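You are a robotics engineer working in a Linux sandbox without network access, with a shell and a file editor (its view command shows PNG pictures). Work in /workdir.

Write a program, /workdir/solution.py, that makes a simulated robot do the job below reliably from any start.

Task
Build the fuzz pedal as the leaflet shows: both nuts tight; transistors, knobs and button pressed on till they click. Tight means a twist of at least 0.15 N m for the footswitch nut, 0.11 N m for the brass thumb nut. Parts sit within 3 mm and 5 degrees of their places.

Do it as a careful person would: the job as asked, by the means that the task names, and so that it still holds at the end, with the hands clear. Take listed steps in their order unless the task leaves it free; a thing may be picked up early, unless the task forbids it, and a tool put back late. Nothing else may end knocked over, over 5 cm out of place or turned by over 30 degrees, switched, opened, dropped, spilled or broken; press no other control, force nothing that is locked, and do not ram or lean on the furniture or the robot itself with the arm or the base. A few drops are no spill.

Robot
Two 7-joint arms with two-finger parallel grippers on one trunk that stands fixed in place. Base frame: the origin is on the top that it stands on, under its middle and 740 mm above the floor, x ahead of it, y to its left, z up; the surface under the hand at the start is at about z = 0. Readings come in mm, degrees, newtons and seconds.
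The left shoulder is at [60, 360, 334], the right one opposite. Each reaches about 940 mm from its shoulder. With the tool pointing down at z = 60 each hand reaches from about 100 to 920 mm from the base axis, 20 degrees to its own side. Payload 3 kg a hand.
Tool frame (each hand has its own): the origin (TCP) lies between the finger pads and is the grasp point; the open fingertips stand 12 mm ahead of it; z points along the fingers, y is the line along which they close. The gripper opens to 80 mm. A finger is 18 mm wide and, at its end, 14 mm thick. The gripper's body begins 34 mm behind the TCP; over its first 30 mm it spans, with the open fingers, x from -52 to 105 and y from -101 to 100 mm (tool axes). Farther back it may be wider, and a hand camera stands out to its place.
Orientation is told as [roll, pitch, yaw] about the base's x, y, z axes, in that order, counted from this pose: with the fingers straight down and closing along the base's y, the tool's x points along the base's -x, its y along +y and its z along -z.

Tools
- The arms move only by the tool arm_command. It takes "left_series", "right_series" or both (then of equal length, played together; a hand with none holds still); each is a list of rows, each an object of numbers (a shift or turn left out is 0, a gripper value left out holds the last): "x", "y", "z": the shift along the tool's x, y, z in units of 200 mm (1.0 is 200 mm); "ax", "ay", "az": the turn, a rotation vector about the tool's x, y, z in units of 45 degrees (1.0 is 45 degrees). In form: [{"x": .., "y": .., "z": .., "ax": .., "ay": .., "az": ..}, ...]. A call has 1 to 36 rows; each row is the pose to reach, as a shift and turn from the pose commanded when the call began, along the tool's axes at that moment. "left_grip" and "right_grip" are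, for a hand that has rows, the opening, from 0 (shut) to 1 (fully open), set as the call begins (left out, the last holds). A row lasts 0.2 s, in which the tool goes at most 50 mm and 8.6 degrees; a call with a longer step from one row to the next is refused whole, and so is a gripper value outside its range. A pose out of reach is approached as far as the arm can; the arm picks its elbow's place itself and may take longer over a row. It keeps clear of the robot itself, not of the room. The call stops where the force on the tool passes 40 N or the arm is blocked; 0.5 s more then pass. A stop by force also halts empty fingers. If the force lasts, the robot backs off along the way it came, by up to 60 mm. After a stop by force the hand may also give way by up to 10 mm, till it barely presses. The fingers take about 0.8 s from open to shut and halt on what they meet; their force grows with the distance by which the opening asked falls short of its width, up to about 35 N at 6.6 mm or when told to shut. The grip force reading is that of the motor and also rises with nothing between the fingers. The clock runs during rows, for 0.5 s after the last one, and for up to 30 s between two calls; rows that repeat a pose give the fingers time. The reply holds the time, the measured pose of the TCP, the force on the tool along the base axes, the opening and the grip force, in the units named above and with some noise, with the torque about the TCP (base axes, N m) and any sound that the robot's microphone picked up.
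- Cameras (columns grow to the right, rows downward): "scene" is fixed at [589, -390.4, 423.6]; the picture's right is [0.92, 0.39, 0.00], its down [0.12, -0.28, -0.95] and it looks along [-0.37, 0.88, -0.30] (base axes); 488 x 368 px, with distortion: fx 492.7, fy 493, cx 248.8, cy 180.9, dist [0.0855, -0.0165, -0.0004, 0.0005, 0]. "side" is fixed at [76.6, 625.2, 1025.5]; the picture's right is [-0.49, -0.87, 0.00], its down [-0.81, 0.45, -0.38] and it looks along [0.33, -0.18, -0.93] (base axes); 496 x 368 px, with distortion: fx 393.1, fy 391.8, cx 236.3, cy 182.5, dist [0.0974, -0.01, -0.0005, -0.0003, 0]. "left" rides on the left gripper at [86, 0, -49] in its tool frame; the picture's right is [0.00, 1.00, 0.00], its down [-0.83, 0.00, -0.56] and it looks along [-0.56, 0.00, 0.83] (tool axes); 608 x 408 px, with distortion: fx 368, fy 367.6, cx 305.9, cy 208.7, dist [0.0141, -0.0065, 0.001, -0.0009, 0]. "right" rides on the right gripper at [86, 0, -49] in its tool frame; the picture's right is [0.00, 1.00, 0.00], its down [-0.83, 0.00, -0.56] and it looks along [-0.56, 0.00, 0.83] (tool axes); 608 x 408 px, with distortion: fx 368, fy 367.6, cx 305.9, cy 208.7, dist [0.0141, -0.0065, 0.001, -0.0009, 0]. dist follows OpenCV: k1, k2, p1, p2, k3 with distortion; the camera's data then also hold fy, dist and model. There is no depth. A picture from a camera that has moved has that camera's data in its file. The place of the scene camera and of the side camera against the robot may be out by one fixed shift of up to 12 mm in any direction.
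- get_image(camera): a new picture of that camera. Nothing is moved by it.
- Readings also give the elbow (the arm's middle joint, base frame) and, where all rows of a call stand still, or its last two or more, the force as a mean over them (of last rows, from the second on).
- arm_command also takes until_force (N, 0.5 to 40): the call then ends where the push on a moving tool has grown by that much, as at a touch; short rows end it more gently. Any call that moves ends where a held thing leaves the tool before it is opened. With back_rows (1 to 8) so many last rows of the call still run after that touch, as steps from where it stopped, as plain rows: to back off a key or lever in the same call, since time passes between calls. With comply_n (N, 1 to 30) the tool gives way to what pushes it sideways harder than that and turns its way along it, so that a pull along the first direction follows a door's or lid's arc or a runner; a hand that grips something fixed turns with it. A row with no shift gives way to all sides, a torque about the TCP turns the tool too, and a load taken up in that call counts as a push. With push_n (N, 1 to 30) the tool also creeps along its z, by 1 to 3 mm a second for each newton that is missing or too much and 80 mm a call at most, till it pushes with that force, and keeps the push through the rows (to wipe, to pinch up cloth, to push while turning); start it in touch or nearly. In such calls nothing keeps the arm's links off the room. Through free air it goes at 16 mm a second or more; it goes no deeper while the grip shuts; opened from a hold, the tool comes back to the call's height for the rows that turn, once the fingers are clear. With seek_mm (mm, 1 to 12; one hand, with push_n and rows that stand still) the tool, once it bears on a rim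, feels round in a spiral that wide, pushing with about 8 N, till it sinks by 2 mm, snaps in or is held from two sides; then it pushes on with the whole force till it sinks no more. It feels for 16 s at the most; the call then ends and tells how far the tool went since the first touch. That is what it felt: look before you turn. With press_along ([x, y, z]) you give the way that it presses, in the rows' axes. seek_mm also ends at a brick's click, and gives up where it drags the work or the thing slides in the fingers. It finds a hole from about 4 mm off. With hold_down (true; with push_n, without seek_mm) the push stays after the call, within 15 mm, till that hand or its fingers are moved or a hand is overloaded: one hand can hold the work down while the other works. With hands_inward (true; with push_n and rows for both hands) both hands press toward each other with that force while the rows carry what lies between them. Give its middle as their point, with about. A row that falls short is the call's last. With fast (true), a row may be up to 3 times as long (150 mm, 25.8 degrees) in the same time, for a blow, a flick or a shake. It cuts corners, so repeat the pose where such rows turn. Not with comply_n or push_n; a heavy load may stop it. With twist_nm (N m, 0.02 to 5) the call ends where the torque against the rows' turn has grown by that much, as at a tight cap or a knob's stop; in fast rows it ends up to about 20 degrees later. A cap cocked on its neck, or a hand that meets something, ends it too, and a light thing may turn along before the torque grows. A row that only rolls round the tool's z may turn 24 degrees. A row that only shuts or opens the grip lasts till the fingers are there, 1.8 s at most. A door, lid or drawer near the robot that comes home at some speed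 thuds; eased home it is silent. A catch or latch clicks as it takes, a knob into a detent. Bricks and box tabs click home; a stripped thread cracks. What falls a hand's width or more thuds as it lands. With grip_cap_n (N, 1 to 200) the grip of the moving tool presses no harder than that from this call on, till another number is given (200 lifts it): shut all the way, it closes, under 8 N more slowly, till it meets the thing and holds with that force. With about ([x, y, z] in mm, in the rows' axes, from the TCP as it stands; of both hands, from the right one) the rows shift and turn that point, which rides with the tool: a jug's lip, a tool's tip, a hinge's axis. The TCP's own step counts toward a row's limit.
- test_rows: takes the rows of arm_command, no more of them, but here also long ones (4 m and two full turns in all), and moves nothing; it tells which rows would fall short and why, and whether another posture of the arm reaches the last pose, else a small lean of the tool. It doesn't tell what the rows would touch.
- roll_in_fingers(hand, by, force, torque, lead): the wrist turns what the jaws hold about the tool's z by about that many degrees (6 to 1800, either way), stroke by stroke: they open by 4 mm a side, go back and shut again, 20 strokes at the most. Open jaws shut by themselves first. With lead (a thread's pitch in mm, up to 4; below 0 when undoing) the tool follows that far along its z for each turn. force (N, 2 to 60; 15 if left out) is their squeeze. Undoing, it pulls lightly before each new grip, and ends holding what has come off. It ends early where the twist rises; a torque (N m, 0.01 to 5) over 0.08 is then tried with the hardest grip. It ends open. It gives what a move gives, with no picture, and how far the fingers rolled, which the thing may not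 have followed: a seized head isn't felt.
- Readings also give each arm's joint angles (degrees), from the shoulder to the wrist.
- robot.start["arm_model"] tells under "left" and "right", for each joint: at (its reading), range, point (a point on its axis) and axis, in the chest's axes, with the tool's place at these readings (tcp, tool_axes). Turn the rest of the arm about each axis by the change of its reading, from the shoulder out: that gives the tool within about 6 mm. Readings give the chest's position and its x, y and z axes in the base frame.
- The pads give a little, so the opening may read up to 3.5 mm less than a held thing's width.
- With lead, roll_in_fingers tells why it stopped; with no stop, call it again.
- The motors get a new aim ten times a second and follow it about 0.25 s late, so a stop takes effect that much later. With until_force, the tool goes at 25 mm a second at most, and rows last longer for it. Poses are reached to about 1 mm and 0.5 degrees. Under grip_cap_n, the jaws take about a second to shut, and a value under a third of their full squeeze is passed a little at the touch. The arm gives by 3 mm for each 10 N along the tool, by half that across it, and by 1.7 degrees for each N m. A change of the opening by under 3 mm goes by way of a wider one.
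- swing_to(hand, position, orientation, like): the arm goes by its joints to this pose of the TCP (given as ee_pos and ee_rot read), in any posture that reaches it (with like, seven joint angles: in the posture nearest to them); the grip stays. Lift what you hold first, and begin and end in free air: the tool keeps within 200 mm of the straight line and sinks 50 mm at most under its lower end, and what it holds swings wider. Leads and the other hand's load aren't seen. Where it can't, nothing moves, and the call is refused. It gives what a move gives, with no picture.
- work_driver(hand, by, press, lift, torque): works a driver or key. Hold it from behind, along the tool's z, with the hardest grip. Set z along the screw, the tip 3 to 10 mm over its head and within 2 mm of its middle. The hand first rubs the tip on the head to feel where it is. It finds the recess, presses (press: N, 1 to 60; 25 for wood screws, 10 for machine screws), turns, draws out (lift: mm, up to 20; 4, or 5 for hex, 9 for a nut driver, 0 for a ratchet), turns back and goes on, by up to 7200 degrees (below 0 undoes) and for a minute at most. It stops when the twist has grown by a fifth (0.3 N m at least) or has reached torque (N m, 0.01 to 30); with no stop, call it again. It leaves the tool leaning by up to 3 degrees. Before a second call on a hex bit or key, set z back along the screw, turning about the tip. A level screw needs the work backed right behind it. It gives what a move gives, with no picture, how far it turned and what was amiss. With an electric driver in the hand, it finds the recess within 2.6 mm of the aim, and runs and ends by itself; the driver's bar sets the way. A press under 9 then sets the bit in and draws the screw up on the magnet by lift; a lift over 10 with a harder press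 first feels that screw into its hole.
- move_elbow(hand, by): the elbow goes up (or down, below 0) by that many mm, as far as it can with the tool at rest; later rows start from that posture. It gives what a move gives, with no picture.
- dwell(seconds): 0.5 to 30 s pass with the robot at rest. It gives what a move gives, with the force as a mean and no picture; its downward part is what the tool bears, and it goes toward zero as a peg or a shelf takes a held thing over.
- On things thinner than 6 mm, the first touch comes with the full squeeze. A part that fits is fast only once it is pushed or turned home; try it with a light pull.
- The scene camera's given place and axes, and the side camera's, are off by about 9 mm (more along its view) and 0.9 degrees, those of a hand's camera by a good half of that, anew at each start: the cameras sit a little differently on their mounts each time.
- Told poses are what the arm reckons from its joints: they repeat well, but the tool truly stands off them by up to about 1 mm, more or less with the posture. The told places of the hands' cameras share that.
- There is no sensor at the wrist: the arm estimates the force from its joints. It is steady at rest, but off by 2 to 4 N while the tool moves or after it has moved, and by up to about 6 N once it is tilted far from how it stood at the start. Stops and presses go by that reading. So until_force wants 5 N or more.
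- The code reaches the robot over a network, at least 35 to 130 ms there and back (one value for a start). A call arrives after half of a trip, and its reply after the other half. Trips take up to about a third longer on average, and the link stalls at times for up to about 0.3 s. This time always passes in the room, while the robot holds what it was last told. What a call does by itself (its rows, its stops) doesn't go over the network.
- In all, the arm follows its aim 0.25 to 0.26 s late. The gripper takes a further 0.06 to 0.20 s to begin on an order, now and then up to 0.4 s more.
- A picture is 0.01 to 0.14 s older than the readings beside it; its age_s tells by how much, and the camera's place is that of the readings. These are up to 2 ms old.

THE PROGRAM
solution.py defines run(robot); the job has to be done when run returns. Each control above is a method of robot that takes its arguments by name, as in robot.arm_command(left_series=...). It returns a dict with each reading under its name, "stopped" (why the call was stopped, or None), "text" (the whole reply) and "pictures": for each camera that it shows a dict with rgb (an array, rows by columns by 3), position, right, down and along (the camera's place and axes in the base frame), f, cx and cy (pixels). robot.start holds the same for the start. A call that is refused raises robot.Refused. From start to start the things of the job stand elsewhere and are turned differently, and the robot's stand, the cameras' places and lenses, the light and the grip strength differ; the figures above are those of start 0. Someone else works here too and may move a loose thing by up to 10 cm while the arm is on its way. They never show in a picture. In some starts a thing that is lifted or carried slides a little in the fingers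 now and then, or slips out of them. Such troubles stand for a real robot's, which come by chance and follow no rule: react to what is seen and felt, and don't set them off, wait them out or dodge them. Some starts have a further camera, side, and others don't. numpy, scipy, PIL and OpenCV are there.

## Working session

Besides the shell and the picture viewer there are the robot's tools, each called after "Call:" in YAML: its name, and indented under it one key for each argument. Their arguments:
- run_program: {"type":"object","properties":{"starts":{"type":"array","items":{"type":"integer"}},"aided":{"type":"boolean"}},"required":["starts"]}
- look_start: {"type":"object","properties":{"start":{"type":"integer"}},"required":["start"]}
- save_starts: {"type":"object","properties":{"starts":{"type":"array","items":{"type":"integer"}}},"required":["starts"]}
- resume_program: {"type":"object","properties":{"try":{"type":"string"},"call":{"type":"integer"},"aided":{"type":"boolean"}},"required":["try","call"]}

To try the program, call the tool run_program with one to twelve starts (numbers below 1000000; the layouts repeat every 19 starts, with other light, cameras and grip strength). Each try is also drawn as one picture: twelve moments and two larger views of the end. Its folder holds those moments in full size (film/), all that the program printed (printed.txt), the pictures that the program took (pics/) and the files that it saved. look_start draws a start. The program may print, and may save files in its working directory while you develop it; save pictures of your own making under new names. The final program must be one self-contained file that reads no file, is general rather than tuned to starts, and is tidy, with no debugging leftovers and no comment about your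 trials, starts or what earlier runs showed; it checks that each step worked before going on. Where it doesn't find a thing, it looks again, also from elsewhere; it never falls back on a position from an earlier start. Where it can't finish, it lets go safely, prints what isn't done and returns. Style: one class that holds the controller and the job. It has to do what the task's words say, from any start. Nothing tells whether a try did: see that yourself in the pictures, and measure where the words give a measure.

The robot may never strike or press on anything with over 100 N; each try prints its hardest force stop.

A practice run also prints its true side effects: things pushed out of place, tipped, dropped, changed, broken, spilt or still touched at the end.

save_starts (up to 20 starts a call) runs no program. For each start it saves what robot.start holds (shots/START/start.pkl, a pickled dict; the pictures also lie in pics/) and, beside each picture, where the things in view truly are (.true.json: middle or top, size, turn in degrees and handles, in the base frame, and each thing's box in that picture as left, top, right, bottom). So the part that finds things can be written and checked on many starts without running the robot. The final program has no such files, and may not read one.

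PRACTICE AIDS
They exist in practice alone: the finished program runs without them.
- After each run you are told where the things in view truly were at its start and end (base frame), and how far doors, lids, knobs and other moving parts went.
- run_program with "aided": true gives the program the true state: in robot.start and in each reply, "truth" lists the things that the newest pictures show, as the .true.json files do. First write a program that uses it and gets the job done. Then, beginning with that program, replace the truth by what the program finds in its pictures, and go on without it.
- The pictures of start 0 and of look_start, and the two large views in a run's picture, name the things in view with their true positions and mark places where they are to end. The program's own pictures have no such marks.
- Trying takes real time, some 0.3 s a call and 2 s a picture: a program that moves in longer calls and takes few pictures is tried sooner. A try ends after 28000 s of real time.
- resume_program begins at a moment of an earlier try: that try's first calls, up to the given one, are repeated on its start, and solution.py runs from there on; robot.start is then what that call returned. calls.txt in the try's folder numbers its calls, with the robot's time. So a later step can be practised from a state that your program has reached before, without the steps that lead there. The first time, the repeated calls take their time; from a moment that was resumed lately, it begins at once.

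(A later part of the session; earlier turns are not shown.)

```bash
cd /workdir; cat final/00_head.py; cat dev/ed.py; cat final/60_job.py
```

```text
"""Build the fuzz pedal as its leaflet shows.

The hand cameras find the parts by their colours and measure them by fitting their edges. Each step of the leaflet
is then planned, done by feel and checked. What goes wrong is a setback, after which the step starts afresh.

Lengths are in mm, and poses are 4 x 4 matrices in the base frame. A part's frame has its origin under its middle,
z up and x towards the end of the pedal that carries the tall stud.
"""
import heapq
from functools import cache
from itertools import islice
from types import SimpleNamespace

import cv2
import numpy as np
from numpy.linalg import inv as inverse
from scipy.spatial.transform import Rotation

BOTH = (1, -1)
HANDS = ('left', 'right')
FIXED = (0, 0, 0, 0, 0, 0)
DOWN = np.diag([-1.0, 1.0, -1.0, 1.0])


# -------------------------------------------------------------------- geometry

def box(x, y, size_x, size_y, low, high):
    return ('box', x, y, size_x / 2, size_y / 2, low, high)


def cylinder(x, y, diameter, low, high, top_diameter=None):
    return ('cylinder', x, y, diameter / 2, (top_diameter or diameter) / 2, low, high)


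def rim(x, y, diameter, height):
    return ('rim', x, y, diameter / 2, diameter / 2, height, height)


def frame(x=0.0, y=0.0, z=0.0, yaw=0.0, pitch=0.0, roll=0.0):
    pose = np.eye(4)
    pose[:3, :3] = Rotation.from_euler('xyz', [roll, pitch, yaw], degrees=True).as_matrix()
    pose[:3, 3] = x, y, z
    return pose


def nudge(vector):
    """The pose made of a shift and a rotation vector in degrees."""
    pose = np.eye(4)
    pose[:3, :3] = cv2.Rodrigues(np.radians(np.array(vector[3:], float)))[0]
    pose[:3, 3] = vector[:3]
    return pose


def offset(start, end):
    """Shift and rotation vector (degrees) from one pose to another, along the first one's axes."""
    change = inverse(start) @ end
    return np.r_[change[:3, 3], Rotation.from_matrix(change[:3, :3]).as_rotvec(degrees=True)]


def carry(pose, points):
    """Points given in the frame of one pose, or of each of several, as they lie in the outer frame."""
    moved = points @ np.swapaxes(pose[..., :3, :3], -1, -2)
    return moved + (pose[:3, 3] if pose.ndim == 2 else pose[:, None, :3, 3])


def above(pose, rise):
    """The tool pose drawn back along the fingers till it is so much higher."""
    pose = np.array(pose)
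    pose[..., :3, 3] += pose[..., :3, 2] * rise / np.minimum(pose[..., 2:3, 2], -0.5)
    return pose


def turned(pose, axis, angle):
    """The pose turned about an upright axis through a point."""
    return frame(*axis, angle) @ frame(*-axis) @ pose


def heading(pose):
    return np.degrees(np.arctan2(pose[1, 0], pose[0, 0]))


def length(vectors):
    return np.sqrt((np.asarray(vectors) ** 2).sum(-1))


def solid(*gaps):
    """Signed distance from a box, given the distances from its faces."""
    gaps = np.array(gaps)
    return np.sqrt((np.maximum(gaps, 0) ** 2).sum(0)) + np.minimum(gaps.max(0), 0)


def attitude(pose):
    """1 for a part that stands, -1 for one on its head, 0 for one tipped forward and -2 for one tipped sideways."""
    return -2 if abs(pose[2, 1]) > 0.7 else int(round(pose[2, 2]))


def resting(kind, up):
    """A part's pose in some attitude, from the point under its middle."""
    _, _, _, along, across, _, height = SHAPES[kind][0]
    dome = 2 if kind == 'button' else 0
    return {1: np.eye(4), 0: frame(-height / 2, 0, along, pitch=90),
            -1: frame(z=height + dome, roll=180), -2: frame(0, height / 2, across, roll=90)}[up]


def model(kind, pose):
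    """A stand-in for a thing of some kind at a pose."""
    return SimpleNamespace(kind=kind, pose=pose)


def among(thing, things):
    return any(thing is other for other in things)


def by_cost(choices):
    return sorted(choices, key=lambda choice: choice.cost)


# -------------------------------------------------------------------- the robot and the room

# The arm's links as (offset along x, twist about x, offset along z).
LINKS = [(0, 0, 0), (0, -90, 0), (0, 90, 316), (82.5, 90, 0), (-82.5, -90, 384), (0, 90, 0), (88, 90, 0)]
WRIST_TO_TCP = 207
PARKED = np.radians([0, -30, 0, -105, 0, 90, 0])
# Balls that cover the arm, as (link, x, y, z, radius); link 7 is the hand.
BALLS = np.array(
    [(0, 0, y, z, r) for y, z, r in ((-75, 0, 60), (-30, -50, 60), (0, -120, 60), (0, -180, 60))]
    + [(1, 0, y, z, r) for y, z, r in ((0, 75, 60), (-55, 35, 60), (-120, 0, 60), (-175, 0, 60))]
    + [(2, 0, 0, -85, 58), (2, 45, 30, -40, 56), (2, 82, 58, 0, 58)]
    + [(3, 0, 0, 56, 58), (3, -45, 45, 30, 56), (3, -82, 95, 0, 60)]
    + [(4, 0, 0, -220, 60), (4, 0, 45, -170, 50), (4, 0, 82, -120, 36), (4, 0, 92, -65, 40), (4, 0, 75, 0, 56)]
    + [(5, 0, 0, 5, 54), (5, 85, 32, 0, 52), (5, 88, -15, 0, 48), (6, 0, 0, 75, 48)]
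    + [(7, 0, y, z, r) for y in (-74, -38, 0, 38, 74) for z, r in ((-62, 30), (-95, 33))]
    + [(7, 0, 64, -122, 30), (7, 0, -64, -122, 30), (7, -28, 0, -62, 30), (7, -28, 0, -92, 30)]
    + [(7, 93, 0, -72, 25), (7, 50, 0, -100, 20), (7, 0, 0, -8, 20)], float)
INNER_BALLS, OUTER_BALLS, MOVING_BALLS = slice(0, 9), slice(18, None), slice(4, None)
HAND_CORNERS = np.array([(-52, y, z) for y in (-22, 0, 22) for z in (-46, -100)] + [(93.5, 0, -48), (112, 0, -80)]
                        + [(x, y, -38) for x in (-28, 28) for y in range(-100, 101, 25)])
# Points of the hand, and how far the robot keeps each from the axis of an arm's column.
KEEP_OFF = np.array([(x, y * side, z, r) for side in BOTH for x, y, z, r in (
    (0, 78, -49, 122), (-2, 82, -96, 118), (106, 9, -70, 103), (-47, 14, -49, 103), (9, 0, -126, 154), (0, 15, 0, 85))])

# The hands keep this far from the wall and the leaflet (x, y) only until the cameras have measured both.
CLOSEST_WALL = 530.0
CLOSEST_LEAFLET = (450, 600)
WALL_GAP = 12  # between the table's edge and the wall
WORK_WIDTH = 720  # of the table beside the wall; a guitar lies beyond it
GUITAR_HEIGHT = 36
LEAFLET_LEAN = np.radians(27)
LEAFLET_HALF_WIDTH = 210
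LEAFLET_HEIGHT = 268

# -------------------------------------------------------------------- the parts

SHAPES = {
    'base': [box(0, 0, 180, 64, 2.5, 6), box(-62, 0, 27.8, 27.8, 6, 24.7), box(-62, 0, 21.6, 21.6, 24.7, 24.7),
             cylinder(-14, 0, 6, 6, 43), cylinder(70, 0, 6, 6, 55.8)]
    + [cylinder(x, 20 * side, 5, 6, 26) for x in (-4, 64) for side in BOTH]
    + [box(30 + 26.6 * end, 0, 2.8, 33.6, 6, 13.7) for end in BOTH]
    + [box(30 + 20.1 * end, 15.4 * side, 15.8, 2.8, 6, 13.7) for end in BOTH for side in BOTH],
    'battery': [box(0, 0, 48.5, 26.5, 0, 17.5)],
    'board': [box(0, 0, 103, 46, 0, 1.65), rim(-41.5, 0, 7.8, 1.65), rim(42.5, 0, 7.8, 1.65)]
    + [piece for side in BOTH for piece in (
        cylinder(-17.5, 13.5 * side, 16, 1.65, 6.1), rim(-17.5, 13.5 * side, 10.45, 6.1),
        cylinder(10.5, 14.5 * side, 15.8, 1.65, 18.15), cylinder(10.5, 14.5 * side, 6, 18.15, 34.8))],
    'transistor': [cylinder(0, 0, 9.5, 0, 14.3)],
    'spacer': [cylinder(0, 0, 13, 0, 16.4), rim(0, 0, 7, 16.4), rim(0, 0, 7, -0.1)],
    'footswitch': [box(0, 0, 19.6, 19.6, 0, 27), cylinder(0, 0, 11.2, 27, 40), cylinder(0, 0, 7.7, 40, 49)],
    'cover': [box(0, 0, 172, 56, 0, 43), rim(-62, 0, 13.4, 43), rim(70, 0, 7.5, 43),
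              rim(38, 14.5, 8.75, 43), rim(38, -14.5, 8.75, 43), box(0, 0, 166, 50, -0.1, -0.1)],
    'thumb nut': [cylinder(0, 0, 15.6, 0, 10), rim(0, 0, 6.7, 10), rim(0, 0, 6.7, -0.1)],
    'footswitch nut': [cylinder(0, 0, 23.2, 0, 8.4), rim(0, 0, 12.6, 8.4), rim(0, 0, 12.6, -0.1)],
    'knob': [cylinder(0, 0, 17, 0, 14.5, 15), rim(0, 0, 11.3, 14.6), rim(0, 0, 6.8, -0.1)],
    'button': [cylinder(0, 0, 22, 0, 10), rim(0, 0, 8.5, -0.1)],
    'guitar knob': [cylinder(0, 0, 23.5, 0, 15, 22), rim(0, 0, 17.2, 15.5)],
    'guitar switch tip': [cylinder(0, 0, 12, 0, 17.2, 6.4)],
}
LARGE = ('cover', 'board', 'base')
BLIND_HOLES = ('knob', 'button')
STRANGERS = ['guitar knob'] * 3 + ['guitar switch tip']
# The turns in which a part looks the same; a part that is not listed is round.
SYMMETRY = {'base': (0,), 'battery': (0,), 'board': (0,), 'cover': (0,), 'footswitch': (0, 90, 180, 270)}
ANY_TURN = tuple(range(0, 360, 15))

HUES = ('red', 'yellow', 'green', 'blue')
# The colours of each kind of thing and where they show; the first one is where the search for it starts.
PAINT = {
    'cover': [('yellow', rim(-42, 0, 8, 43)), ('yellow', box(0, 0, 164, 49, 43, 43)),
              ('plain', box(0, 0, 220, 104, 22, 22))],
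    'base': [('dark', rim(-62, 0, 8, 18)), ('dark', box(-62, 0, 24.5, 24.5, 24, 24)),
             ('dark', box(3.4, 0, 0.1, 30, 12, 12)), ('dark', box(56.6, 0, 0.1, 30, 12, 12)),
             ('not dark', box(-62, 0, 46, 54, 6, 6))],
    'board': [('green', rim(32, 0, 4, 1)), ('green', box(0, 0, 97, 40, 1, 1)), ('plain', box(0, 0, 115, 58, 0, 0)),
              ('light', rim(-17.5, 13.5, 13.2, 6)), ('light', rim(-17.5, -13.5, 13.2, 6))],
    'battery': [('green', rim(16, 0, 4, 17.5)), ('green', box(0, 0, 42, 22, 17.5, 17.5))],
    'footswitch': [('blue', rim(0, 0, 16, 14)), ('blue', box(0, 0, 17, 17, 26, 26))],
    'transistor': [('red', rim(0, 0, 4, 12))],
    'thumb nut': [('yellow', rim(0, 0, 12, 9))],
    'spacer': [('light', rim(0, 0, 10, 16.7))],
    'knob': [('light', rim(0, 0, 13.5, 14))],
    'footswitch nut': [('odd', rim(0, 0, 19, 9)), ('plain', rim(0, 0, 19, 9))],
    'button': [('dark', rim(0, 0, 17, 9)), ('dark', rim(0, 0, 7, 11))],
    'guitar knob': [('dark', rim(0, 0, 21.5, 12))],
    'guitar switch tip': [('light', rim(0, 0, 4, 14))],
}
# Further colours that show when a thing stands alone on the table.
PAINT_ALONE = {
    'cover': [('dark', rim(-62, 0, 3, 43))],
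    'base': [('plain', box(30, 0, 24, 14, 6, 6))],
    'board': [],
    'battery': [('plain', box(0, 0, 68, 46, 9, 9))],
    'footswitch': [('plain', rim(0, 0, 50, 14))],
    'transistor': [('plain', rim(0, 0, 24, 8))],
    'thumb nut': [('plain', rim(0, 0, 28, 5))],
    'spacer': [('not light', rim(0, 0, 2, 16.7)), ('not light', rim(0, 0, 24, 14))],
    'knob': [('not light', rim(0, 0, 28, 10)), ('not dark', rim(0, 0, 4, 14.7))],
    'footswitch nut': [('not light', rim(0, 0, 4, 9)), ('not odd', rim(0, 0, 42, 4))],
    'button': [('not dark', rim(0, 0, 38, 5))],
    'guitar knob': [('not dark', rim(0, 0, 9, 15)), ('not dark', rim(0, 0, 42, 7))],
    'guitar switch tip': [('not light', rim(0, 0, 20, 10))],
}
# Points that are white on the battery's label, and green when it lies the other way round.
LABEL = np.array([(x, y, 17.5) for x, y in ((-5.5, 5), (2.5, 8), (2.5, 2.3), (-1, 2.2), (-2.7, -5), (2, -6.7))])

# How a part is held: where (x, y), how far the fingertips stay over its foot, its width there, and the hand's turns.
HOLDS = {
    'base': [(-14, 0, 30, 6, ANY_TURN[::2])],
    'battery': [(0, 0, 4, 26.5, (0, 180))],
    'board': [(10.5, 0, 5, 44.8, (0, 180))],
    'transistor': [(0, 0, 6.5, 9.6, (0,))],
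    'spacer': [(0, 0, 5, 13, (0,))],
    'footswitch': [(0, 0, 10, 19.8, (0,))],
    'cover': [(-34, 0, 20, 56, (0,)), (34, 0, 20, 56, (180,))],
    'thumb nut': [(0, 0, 2.5, 16, (0,))],
    'footswitch nut': [(0, 0, 2.5, 24, (0,))],
    'knob': [(0, 0, 3, 16.5, (0,))],
    'button': [(0, 0, 2.5, 22, (0,))],
}
# Further holds that serve to fetch a part from a tight corner, but not to fit it.
SPARE_HOLDS = {
    'base': [(-62, 0, 10, 27.8, (0, 90, 180, 270)), (70, 0, 40, 6, ANY_TURN[::2])],
    'battery': [(0, 0, 4, 48, (90, 270)), (14, 0, 4, 26.5, (0, 180)), (-14, 0, 4, 26.5, (0, 180))],
    'board': [(10.5, 14.5 * side, 20, 6, ANY_TURN[::2]) for side in BOTH],
    'transistor': [(0, 0, 2, 9.6, (0,))],
    'spacer': [(0, 0, 2, 13, (0,))],
    'footswitch': [(0, 0, 28, 11.8, (0, 22, 45, 68))],
    'cover': [(x, 0, 20, 56, (0, 180)) for x in (0, 54, -54, 74, -74)],
}
STEM = (24, 11.2, 0)  # where along a lying footswitch its stem is held, its width, and the hand's turn
SKEWS = (0, 20, -20)  # by which the fingers may be off square to a lying part; it swings round as they close

# The leaflet's steps: the part, what it goes on, its seat there, how far over the seat it is still clear, and how.
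STEPS = [SimpleNamespace(kind=kind, host=host, seat=frame(*seat), entry=entry, way=way)
         for kind, host, seat, entry, way in (
             ('battery', 'base', (30, 0, 6), 8, 'lay'),
             ('board', 'base', (27.5, 0, 26), 31, 'lay'),
             ('transistor', 'board', (-17.5, 13.5, 1.65), 4.5, 'press'),
             ('transistor', 'board', (-17.5, -13.5, 1.65), 4.5, 'press'),
             ('spacer', 'base', (-14, 0, 27.65), 16.5, 'lay'),
             ('spacer', 'base', (70, 0, 27.65), 29.5, 'lay'),
             ('footswitch', 'base', (-62, 0, 18), 7, 'lay'),
             ('cover', 'base', (0, 0, 6), 62, 'lay'),
             ('thumb nut', 'cover', (70, 0, 43), 8, 'screw'),
             ('footswitch nut', 'cover', (-62, 0, 43), 20, 'screw'),
             ('knob', 'cover', (38, 14.5, 45), 11, 'press'),
             ('knob', 'cover', (38, -14.5, 45), 11, 'press'),
             ('button', 'cover', (-62, 0, 54), 9, 'press'))]
TIGHT = {'thumb nut': 0.11, 'footswitch nut': 0.15}  # N m
NUT_HEIGHT = {'thumb nut': 11.0, 'footswitch nut': 9.0}
THREAD_PITCH = 1.0
THREAD_LENGTH = 5.5

# -------------------------------------------------------------------- ways of working

HOVER = 72  # how far over a grip the hand begins and ends its straight way
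TRAVEL_FLOOR = 74  # over all that stands on the table
RAKE = 75  # how far the cover is drawn out of a corner
# Leans of the hand, each with how far the part then stands ahead of the grasp point.
LEANS = [(0, 0), (-18, 0), (20, 0), (-34, 0), (40, 0), (-34, 4), (55, 4), (-34, 7), (55, 7), (58, 7), (55, 9), (62, 9)]
# Leans of the hand for taking a part that lies on its side and for standing it up; it rights itself by the rest.
TUMBLES = [(-34, 45), (45, -34)]
CORNER_LEANS = (34, 45, 56, -34)  # for holding the cover by a corner
# Where a part is tried, from the middle of its seat, when it meets a rim.
PECKS = [(0, 0), (1, 0), (-1, 0), (0, 1), (0, -1), (1.4, 1), (-1.4, -1), (1.4, -1), (-1.4, 1), (2.2, 0), (-2.2, 0)]
# How far over its seat a part may have been left, for each way of fitting it.
SEAT_RISES = {'lay': (0,), 'press': (1, 4), 'screw': (1, 4, 7)}
SEARCH_TURNS = {**dict.fromkeys(SYMMETRY, (-6, -3, 0, 3, 6)), 'footswitch': range(-42, 45, 7)}
# Views that calibrate a camera: the hand's turn and lean, and where the target lies in the camera's frame.
CALIBRATION_VIEWS = [(0, 0, (-70, -20, 200)), (0, 0, (70, -20, 200)), (60, 30, (0, 0, 200)), (120, 0, (0, -55, 170)),
                     (180, 25, (-70, -20, 210)), (180, 25, (70, -20, 210)), (240, 0, (0, 25, 220)),
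                     (300, 30, (0, -45, 190))]
DEPTH_ERRORS = (-24, -16, -8, 0, 8, 16, 24)  # of a camera that is not yet calibrated
TIGHTENING_STROKES = 42
TWIST_ERROR = 0.25  # N m by which the twist may be misread
ATTEMPTS = 30  # at one step
REPEATS = 7  # of the very same setback


class PedalBuilder:
    """Controls both arms, finds the parts with the hand cameras and builds the pedal.
< truncated lines 300-326 >
...     sink = arm.pose[2, 3] - home[2, 3] + 0.3 * force + 1.5
        heard = self.move(arm, frame(z=-sink) @ arm.aim, step=2.5, until_force=force)['text']
        return arm.pose[2, 3] - home[2, 3], 'snap' in heard or 'click' in heard

    def feel_in(self, arm, home, step, forces):
        """Lower the held part into its seat, trying close by where it meets a rim; tells whether a click came."""
        short = 0.0
        for x, y in PECKS:
            if x or y:
                self.settle(arm, frame(z=short + 2.5) @ home @ frame(x, y))
            for force in forces:
                short, clicked = self.lower(arm, home, force)
                if clicked or short < 2:
                    return clicked
        raise RuntimeError(f'the {step.kind} did not go in')

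    def lay(self, arm, thing, home, step):
        """Lower the part into its seat, let go, and see that it sits there; gives its pose on its host."""
        if arm.load:
            self.feel_in(arm, home, step, (7,))
            self.release(arm)
        else:
            self.move(arm, frame(z=HOVER) @ home)
        host = self.host(step)
        seats = [step.seat @ frame(yaw=turn) for turn in SYMMETRY.get(thing.kind, ANY_TURN)]
        seat = min(seats, key=lambda pose: abs(offset(host.pose @ pose, thing.pose)[5]))
        thing.pose = host.pose @ seat
        self.move(arm, self.links(arm, self.vantage(arm, arm.q, thing))[0, 7])
        share, _ = self.fit([thing], [self.look(arm)], (1.5, 1.5, 1, 0, 0, 2), reaches=(6, 4, 2.5, 1.5))
        error = offset(host.pose @ seat, thing.pose)
        if share < 0.3 or length(error[:3]) > 3:
            self.lose(thing)
            raise RuntimeError(f'the {step.kind} is not in its seat')
        return seat @ nudge(error * (1, 1, 0, 0, 0, 1)) if thing.kind in LARGE else seat

    def press(self, arm, thing, home, step):
        """Push the part on till it clicks: in the fingers or, once it stands free and straight, with their tips."""
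        clicked = False
        if arm.load:
            clicked = self.feel_in(arm, home, step, (7, 13)) or self.lower(arm, home, 13)[1]
            self.release(arm)
        if not clicked:
            top = frame(z=SHAPES[thing.kind][0][6] - HOLDS[thing.kind][0][2]) @ home
            self.move(arm, frame(z=16) @ top)
            self.set_fingers(arm, 0)
            clicked = any(self.lower(arm, top, force)[1] for force in (9, 17, 26))
            self.move(arm, frame(z=HOVER) @ top)
        if not clicked:
            raise RuntimeError(f'the {thing.kind} did not click')
        return step.seat

    # ---------------------------------------------------------------- screwing

    def doubt(self, nut, reason):
        """A setback after which the nut no longer counts as built in."""
        nut.seat = None
        self.lose(nut)
        raise RuntimeError(reason)

    def wind(self, arm, start, nut, angle, twist, step=23.0):
        """Grip the nut, turn it while pressing down a little, let go and go to the next stroke's start.

        Gives the angle, and whether the twist ended the stroke.
        """
        width, first = HOLDS[nut.kind][0][3], arm.aim
        reply = self.roll(arm, angle, opening=0, push=1.5, step=step, twist_nm=twist)
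        done, held = (offset(first, arm.pose)[5] + 40) % 360 - 40, abs(arm.gap - width + 1) < 2.5
        self.roll(arm, offset(first, start)[5] - done, opening=width + 6, push=-3)
        arm.aim = arm.pose
        self.move(arm, start)
        if not held:
            self.doubt(nut, f'the fingers did not close on the {nut.kind}')
        return done, bool(reply['stopped'])

    def play_under(self, arm, start, nut):
        """Feel for the top of the nut and of the cover beside it.

        Gives how far the nut still stands over the cover, and the pose, just clear of the cover, to turn it from.
        """
        bore, levels = 2 * SHAPES[nut.kind][1][3], []
        for opening in (bore + 2, HOLDS[nut.kind][0][3] + 6):
            self.move(arm, frame(z=17) @ start)
            self.set_fingers(arm, opening)
            self.move(arm, frame(z=-10) @ start, step=1.5, until_force=8)
            levels.append(arm.pose[2, 3])
        play, start = levels[0] - levels[1] - NUT_HEIGHT[nut.kind], frame(z=levels[1] + 3.5 - start[2, 3]) @ start
        self.move(arm, start)
        if play < -3:
            self.doubt(nut, f'the {nut.kind} is not on its thread')
        return play, start

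    def turn_of(self, view, cover, axis):
        """By how much the cover has turned about an upright axis, told from what is yellow in the picture."""
        def likeness(turn):
            local = carry(inverse(turned(cover.pose, axis, turn)), points)
            return np.corrcoef(self.hidden(local[1:], local[0], SHAPES['cover']), yellow)[0, 1]

        steps = np.arange(-300, 300, 4.0)
        table = np.stack(np.meshgrid(steps + axis[0], steps + axis[1], 0), -1).reshape(-1, 3)
        rgb, seen = self.colours(view, table)
        seen &= self.framed(view, self.project(view, table) * (1, 1.25))
        yellow = np.log((rgb[seen, 1] + 4) / (rgb[seen, 2] + 4))
        points = np.vstack([self.camera(view)[:3, 3], table[seen]])
        best = max(range(-180, 180, 6), key=likeness)
        best = max(range(best - 5, best + 6), key=likeness)
        if not likeness(best) > 0.55:
            self.lose(cover)
            raise RuntimeError('the cover is not where it was')
        return best

    def run_down(self, arm, start, nut, angle, stroke):
        """Turn the nut by an angle, and on till little play is left under it; gives what `play_under` last gave."""
        for _ in range(5):
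            while angle > 20:
                angle -= max(self.wind(arm, start, nut, min(angle, stroke), TIGHT[nut.kind] + 0.1)[0], 30)
            play, start = self.play_under(arm, start, nut)
            if play < 1.1:
                return play, start
            angle = 360 * (play - 0.7) / THREAD_PITCH
        raise RuntimeError(f'the {nut.kind} does not run down its thread')

    def tighten(self, arm, start, nut, cover, play, stroke):
        """Tighten the nut in short, slow strokes with the whole strength of the grip.

        The twist is read too roughly to go by alone. So the strokes go on well past the seat, unless the twist
        rises far over that of a tight nut or the pedal, which is pressed on the table, turns along. They take the
        nut from changing sides, which keeps the pedal from creeping away under the hand.
        """
        axis, sides, stops = start[:3, 3], range(0, int(np.clip(stroke - 20, 1, 110)), 35), 0
        first = self.turn_of(self.look(arm), cover, axis)
        for number in range(TIGHTENING_STROKES + int(18 * play / THREAD_PITCH)):
            after = start @ frame(yaw=sides[(number + 1) % len(sides)])
            stops += self.wind(arm, after, nut, 20, TIGHT[nut.kind] + TWIST_ERROR, step=2.5)[1]
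            turn = self.turn_of(self.look(arm), cover, axis)
            if first - turn > 15 or stops > 2:
                break
        if abs(turn) > 6:
            self.put(cover, turned(cover.pose, axis, turn))

    def screw(self, arm, nut, home, step):
        """Start the nut on its thread, run it down, tighten it and feel that it bears on the cover."""
        cover, angle = self.host(step), 0
        back, forth = self.roll_room(arm, arm.q, home)
        start, in_hand = frame(z=3) @ home @ frame(yaw=back), bool(arm.load)
        if in_hand:
            self.feel_in(arm, frame(z=THREAD_LENGTH) @ home, step, (9,))
        nut.pose, nut.seat, arm.load = cover.pose @ step.seat, cover.seat @ step.seat, None
        if in_hand:
            self.wind(arm, start, nut, forth, TIGHT[nut.kind] + 0.1)
            angle = 250 - forth
        play, start = self.run_down(arm, start, nut, angle, forth - back)
        self.tighten(arm, start, nut, cover, play, forth - back)
        if self.play_under(arm, start, nut)[0] > 0.7:
            raise RuntimeError(f'the {nut.kind} is not all the way down')
        self.lift(arm)
        return step.seat

    # ---------------------------------------------------------------- the job

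    def fetch(self, step):
        """Take a loose part for the step in a grip that allows to fit it, moving it first if need be; gives the arm."""
        def bring_out(thing):
            def places():
                return self.free_places(thing, seat[:3, 3], yaw=heading(seat))

            def suitable():
                return (place for place in places() if self.plan(thing, [seat], start=place))

            return self.relocate(thing, suitable) or self.relocate(thing, places) or self.drag(thing)

        loose = [thing for thing in self.loose() if thing.kind == step.kind]
        for _ in range(4):
            seat = self.host(step).pose @ step.seat
            if plans := by_cost(plan for thing in loose if (plan := self.plan(thing, [seat]))):
                self.pick(plans[0])
                return plans[0].take.arm
            if not any(map(bring_out, sorted(loose, key=lambda thing: not self.takes(thing, self.known(thing))))):
                break
        raise RuntimeError(f'the {step.kind} is out of reach')

    def seat_stances(self, arm, step):
        """The stances in which the arm can bring its load, or else its open fingers, to the step's seat."""
        seats = [self.host(step).pose @ step.seat]
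        if arm.load:
            return self.placings(arm, seats)
        others = [thing for thing in self.known() if thing.kind != step.kind or thing.seat is not None]
        return self.stances(arm, self.holds(step.kind, seats, self.grips(step.kind)[:1], 6, others))

    def approach(self, arm, step):
        """Bring the hand just over the step's seat, measuring seat and grip twice; gives the tool's pose at home."""
        def home():
            return host.pose @ seat @ (inverse(arm.load.grip) if arm.load else grip.pose)

        def measure(radius):
            views.append(self.look(arm))
            self.locate(host, views, radius)
            if arm.load:
                self.check_grip(arm, views[-1])

        def awkwardness(stance):
            return stance.cost - np.ptp(self.roll_room(arm, stance.posture, stance.tool)) / 40

        host, grip, stances, views = self.host(step), self.grips(step.kind)[0], self.seat_stances(arm, step), []
        if not stances:
            raise RuntimeError(f'the hand cannot get at the seat of the {step.kind}')
        best = min(stances[:8], key=awkwardness) if step.way == 'screw' else stances[0]
        seat, opening = inverse(host.pose) @ best.place, None if arm.load else grip.width + 6
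        self.reach(arm, self.vantage(arm, best.posture, host))
        measure(12)
        self.move(arm, frame(z=HOVER) @ home(), frame(z=step.entry + 6) @ home(), opening=opening)
        measure(0)
        self.settle(arm, frame(z=step.entry + 3) @ home())
        return home()

    def waiting(self, step):
        """A part that already stands on the step's seat, if there is one."""
        seats = [self.host(step).pose @ step.seat @ frame(yaw=turn) for turn in SYMMETRY.get(step.kind, ANY_TURN)]
        for thing in (thing for thing in self.known() if thing.kind == step.kind):
            if any((np.abs(offset(seat, thing.pose)) < (3.5, 3.5, 9, 8, 8, 8)).all() for seat in seats):
                return thing
        return None

    def do_step(self, step):
        """Fit the step's part; one that already stands on its seat is left there at the first go, and a nut always."""
        def awkwardness(arm):
            return min([stance.cost for stance in self.seat_stances(arm, step)], default=99) + 9 * (not arm.calibrated)

        self.find_missing()
        for thing in self.loose():
            self.set_right(thing)
        thing = self.waiting(step)
        if thing and (step.way == 'screw' or step is not self.resumed):
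            arm, self.resumed = min(self.arms, key=awkwardness), step
        else:
            if step is STEPS[0]:
                self.lay_out()
            if step.way == 'screw':
                self.gather()
            arm = self.fetch(step)
            thing = arm.load
        host, home = self.host(step), self.approach(arm, step)
        if step.way != 'lay':
            thing.misfits += 1
        fit_on = {'lay': self.lay, 'press': self.press, 'screw': self.screw}[step.way]
        thing.seat = host.seat @ fit_on(arm, thing, home, step)
        self.put(host, host.pose)

    def put_back(self, arm):
        """Put the load where it came from; failing that at a free place, and in the end straight down."""
        thing = arm.load
        thing.returns += 1
        if thing.returns == 1:
            self.set_down(arm, [thing.origin])
        elif thing.returns < 4:
            self.set_down(arm, self.resting_places(thing, arm.pose[:3, 3], attitude(thing.origin)))
        else:
            self.move(arm, frame(z=-self.lowest(arm, arm.pose) - 3) @ arm.aim, step=2.5, until_force=7)
            self.release(arm)
            self.lose(thing)

    def recover(self):
        """Draw the hands up out of the work and put back what they hold."""
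        for arm in self.arms:
            rise = self.floor() + 4 - self.lowest(arm, arm.pose)
            if rise > 7:
                if not arm.load:
                    self.set_fingers(arm, arm.gap + 6)
                try:
                    self.lift(arm, rise)
                except RuntimeError:
                    if self.whim < 3:
                        raise
                    self.reach(arm, arm.parked)
            if arm.load:
                self.put_back(arm)

    def park(self):
        for arm in sorted(self.arms, key=lambda arm: arm.pose[2, 3]):
            self.reach(arm, arm.parked)

    def persist(self, action, *arguments):
        """Do something, starting afresh after each setback of whatever kind; False if it never worked."""
        setbacks = []
        for arm in self.arms:
            arm.refused.clear()
        while len(setbacks) < ATTEMPTS and (len(setbacks) < REPEATS or len(set(setbacks[-REPEATS:])) > 1):
            self.whim = min(len(setbacks), 3)
            try:
                if setbacks:
                    self.recover()
                action(*arguments)
                return True
            except Exception as setback:
                print(f'Setback: {setback}.')
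                setbacks.append(str(setback))
        return False

    def build(self):
        if self.persist(self.find_all):
            while self.todo and self.persist(self.do_step, self.todo[0]):
                print(f'Fitted the {self.todo.pop(0).kind}.')
        if self.todo:
            self.persist(self.recover)
            print(f'Not done: {", ".join(step.kind for step in self.todo)}.')
        if not self.persist(self.park):
            print('Not done: the hands are not parked.')


def run(robot):
    PedalBuilder(robot).build()
```

```bash
cd /workdir; tail -25 final/00_head.py; cat dev/ed.py; grep -n "def room_gap" -A22 final/*.py; grep -n "whim" final/*.py
```

```text
ATTEMPTS = 30  # at one step
REPEATS = 7  # of the very same setback


class PedalBuilder:
    """Controls both arms, finds the parts with the hand cameras and builds the pedal.

    A thing has a `pose` (None while it is lost), a `seat` (its pose on the base, once it is built in), `near` (where
    it was when it was last lost), `misfits` (how often it was tried in a seat since) and `views` (those that left it
    in doubt how it rests). A thing in a hand also has a `grip`, its pose in the tool's frame. `whim` grows with the
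    setbacks of a step and makes the plans vary.
    """

    def __init__(self, robot):
        self.robot = robot
        self.wall, self.leaflet = CLOSEST_WALL, frame(*CLOSEST_LEAFLET)
        self.things = [SimpleNamespace(kind=kind, pose=None, seat=None, near=None, misfits=0, views=[])
                       for kind in ['base'] + [step.kind for step in STEPS] + STRANGERS]
        self.base = self.things[0]
        self.base.seat = np.eye(4)
        self.random, self.whim = np.random.default_rng(1), 0.0
        self.known_edges, self.fittings, self.reserved = {}, [], []
        self.todo, self.resumed = list(STEPS), None
        self.arms = [self.make_arm(hand) for hand in HANDS]

import glob
def ed(n,old,new):
    p=glob.glob(f'/workdir/final/{n}_*.py')[0]; s=open(p).read(); assert s.count(old)==1,(s.count(old),old); open(p,'w').write(s.replace(old,new))
final/20_arm.py:128:    def room_gap(self, points):
final/20_arm.py-129-        """Distance of points from the walls, the leaflet, the robot's mast and the feet of both arms."""
final/20_arm.py-130-        x, y, z = np.moveaxis(points, -1, 0)
final/20_arm.py-131-        u, v, _ = np.moveaxis(carry(inverse(self.leaflet), points), -1, 0)
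final/20_arm.py-132-        walls = [self.wall - y, y + 540, self.leaflet[0, 3] + 205 - x]
final/20_arm.py-133-        leaflet = solid(z * np.sin(LEAFLET_LEAN) - u * np.cos(LEAFLET_LEAN), v - LEAFLET_HALF_WIDTH, z - LEAFLET_HEIGHT)
final/20_arm.py-134-        mast = [solid(np.hypot(x, y) - 50, z - 70), np.hypot(x + 15 + 0.1 * z, y) - 28,
final/20_arm.py-135-                solid(np.abs(x + 24) - 96, np.abs(y) - 28, np.abs(z - 92) - 16)]
final/20_arm.py-136-        feet = []
final/20_arm.py-137-        for arm in self.arms:
final/20_arm.py-138-            ahead, aside = x - arm.shoulder[0], y - arm.shoulder[1]
final/20_arm.py-139-            feet.append(solid(np.hypot(ahead - np.clip(ahead, -90, 0), aside) - 73 + 0.08 * z.clip(0, 140), z - 140))
final/20_arm.py-140-            feet.append(solid(np.abs(ahead + 70) - 88, np.abs(aside) - 94, z - 22))
final/20_arm.py-141-        return np.min([*walls, leaflet, *mast, *feet], 0)
final/20_arm.py-142-
final/20_arm.py-143-    def tool_gap(self, poses, load=None):
final/20_arm.py-144-        """The least distance of the hand and its load from the room, and from the zone that the robot keeps free."""
final/20_arm.py-145-        hand, marks = BALLS[BALLS[:, 0] == 7], carry(poses, KEEP_OFF[:, :3])
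final/20_arm.py-146-        gaps = [self.room_gap(carry(poses, hand[:, 1:4])) - hand[:, 4]]
final/20_arm.py-147-        gaps[0][:, -1] += 10  # the fingers are thinner than their ball
final/20_arm.py-148-        gaps += [length(marks[..., :2] - arm.shoulder[:2] * (1.07, 0.983)) - KEEP_OFF[:, 3] + 2 for arm in self.arms]
final/20_arm.py-149-        if load:
final/20_arm.py-150-            gaps.append(self.room_gap(carry(poses @ load.grip, self.cloud(load.kind, 25))) + 8)
final/00_head.py:303:    in doubt how it rests). A thing in a hand also has a `grip`, its pose in the tool's frame. `whim` grows with the
final/00_head.py:314:        self.random, self.whim = np.random.default_rng(1), 0.0
final/20_arm.py:393:        cost += 8 * np.clip(low[:, 3] + 0.8, 0, None) + self.whim * self.random.random(len(poses))[index]
final/40_find.py:468:        if share > max(before + 0.15, 0.4) and moved > 2.2 and shown > 5 and self.whim < 3:
final/50_handle.py:89:        found = [take for arm in self.arms for take in self.stances(arm, holds, margin=margin - 2 * self.whim)]
final/50_handle.py:333:            return any(take.cost < 6 + self.whim for take in self.takes(model('cover', place), self.known(thing)))
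final/50_handle.py:340:            return plan if plan and plan.cost < 9 + 4 * self.whim + 5 * (thing.kind == 'cover') else None
final/60_job.py:275:                    if self.whim < 3:
final/60_job.py:291:            self.whim = min(len(setbacks), 3)
```

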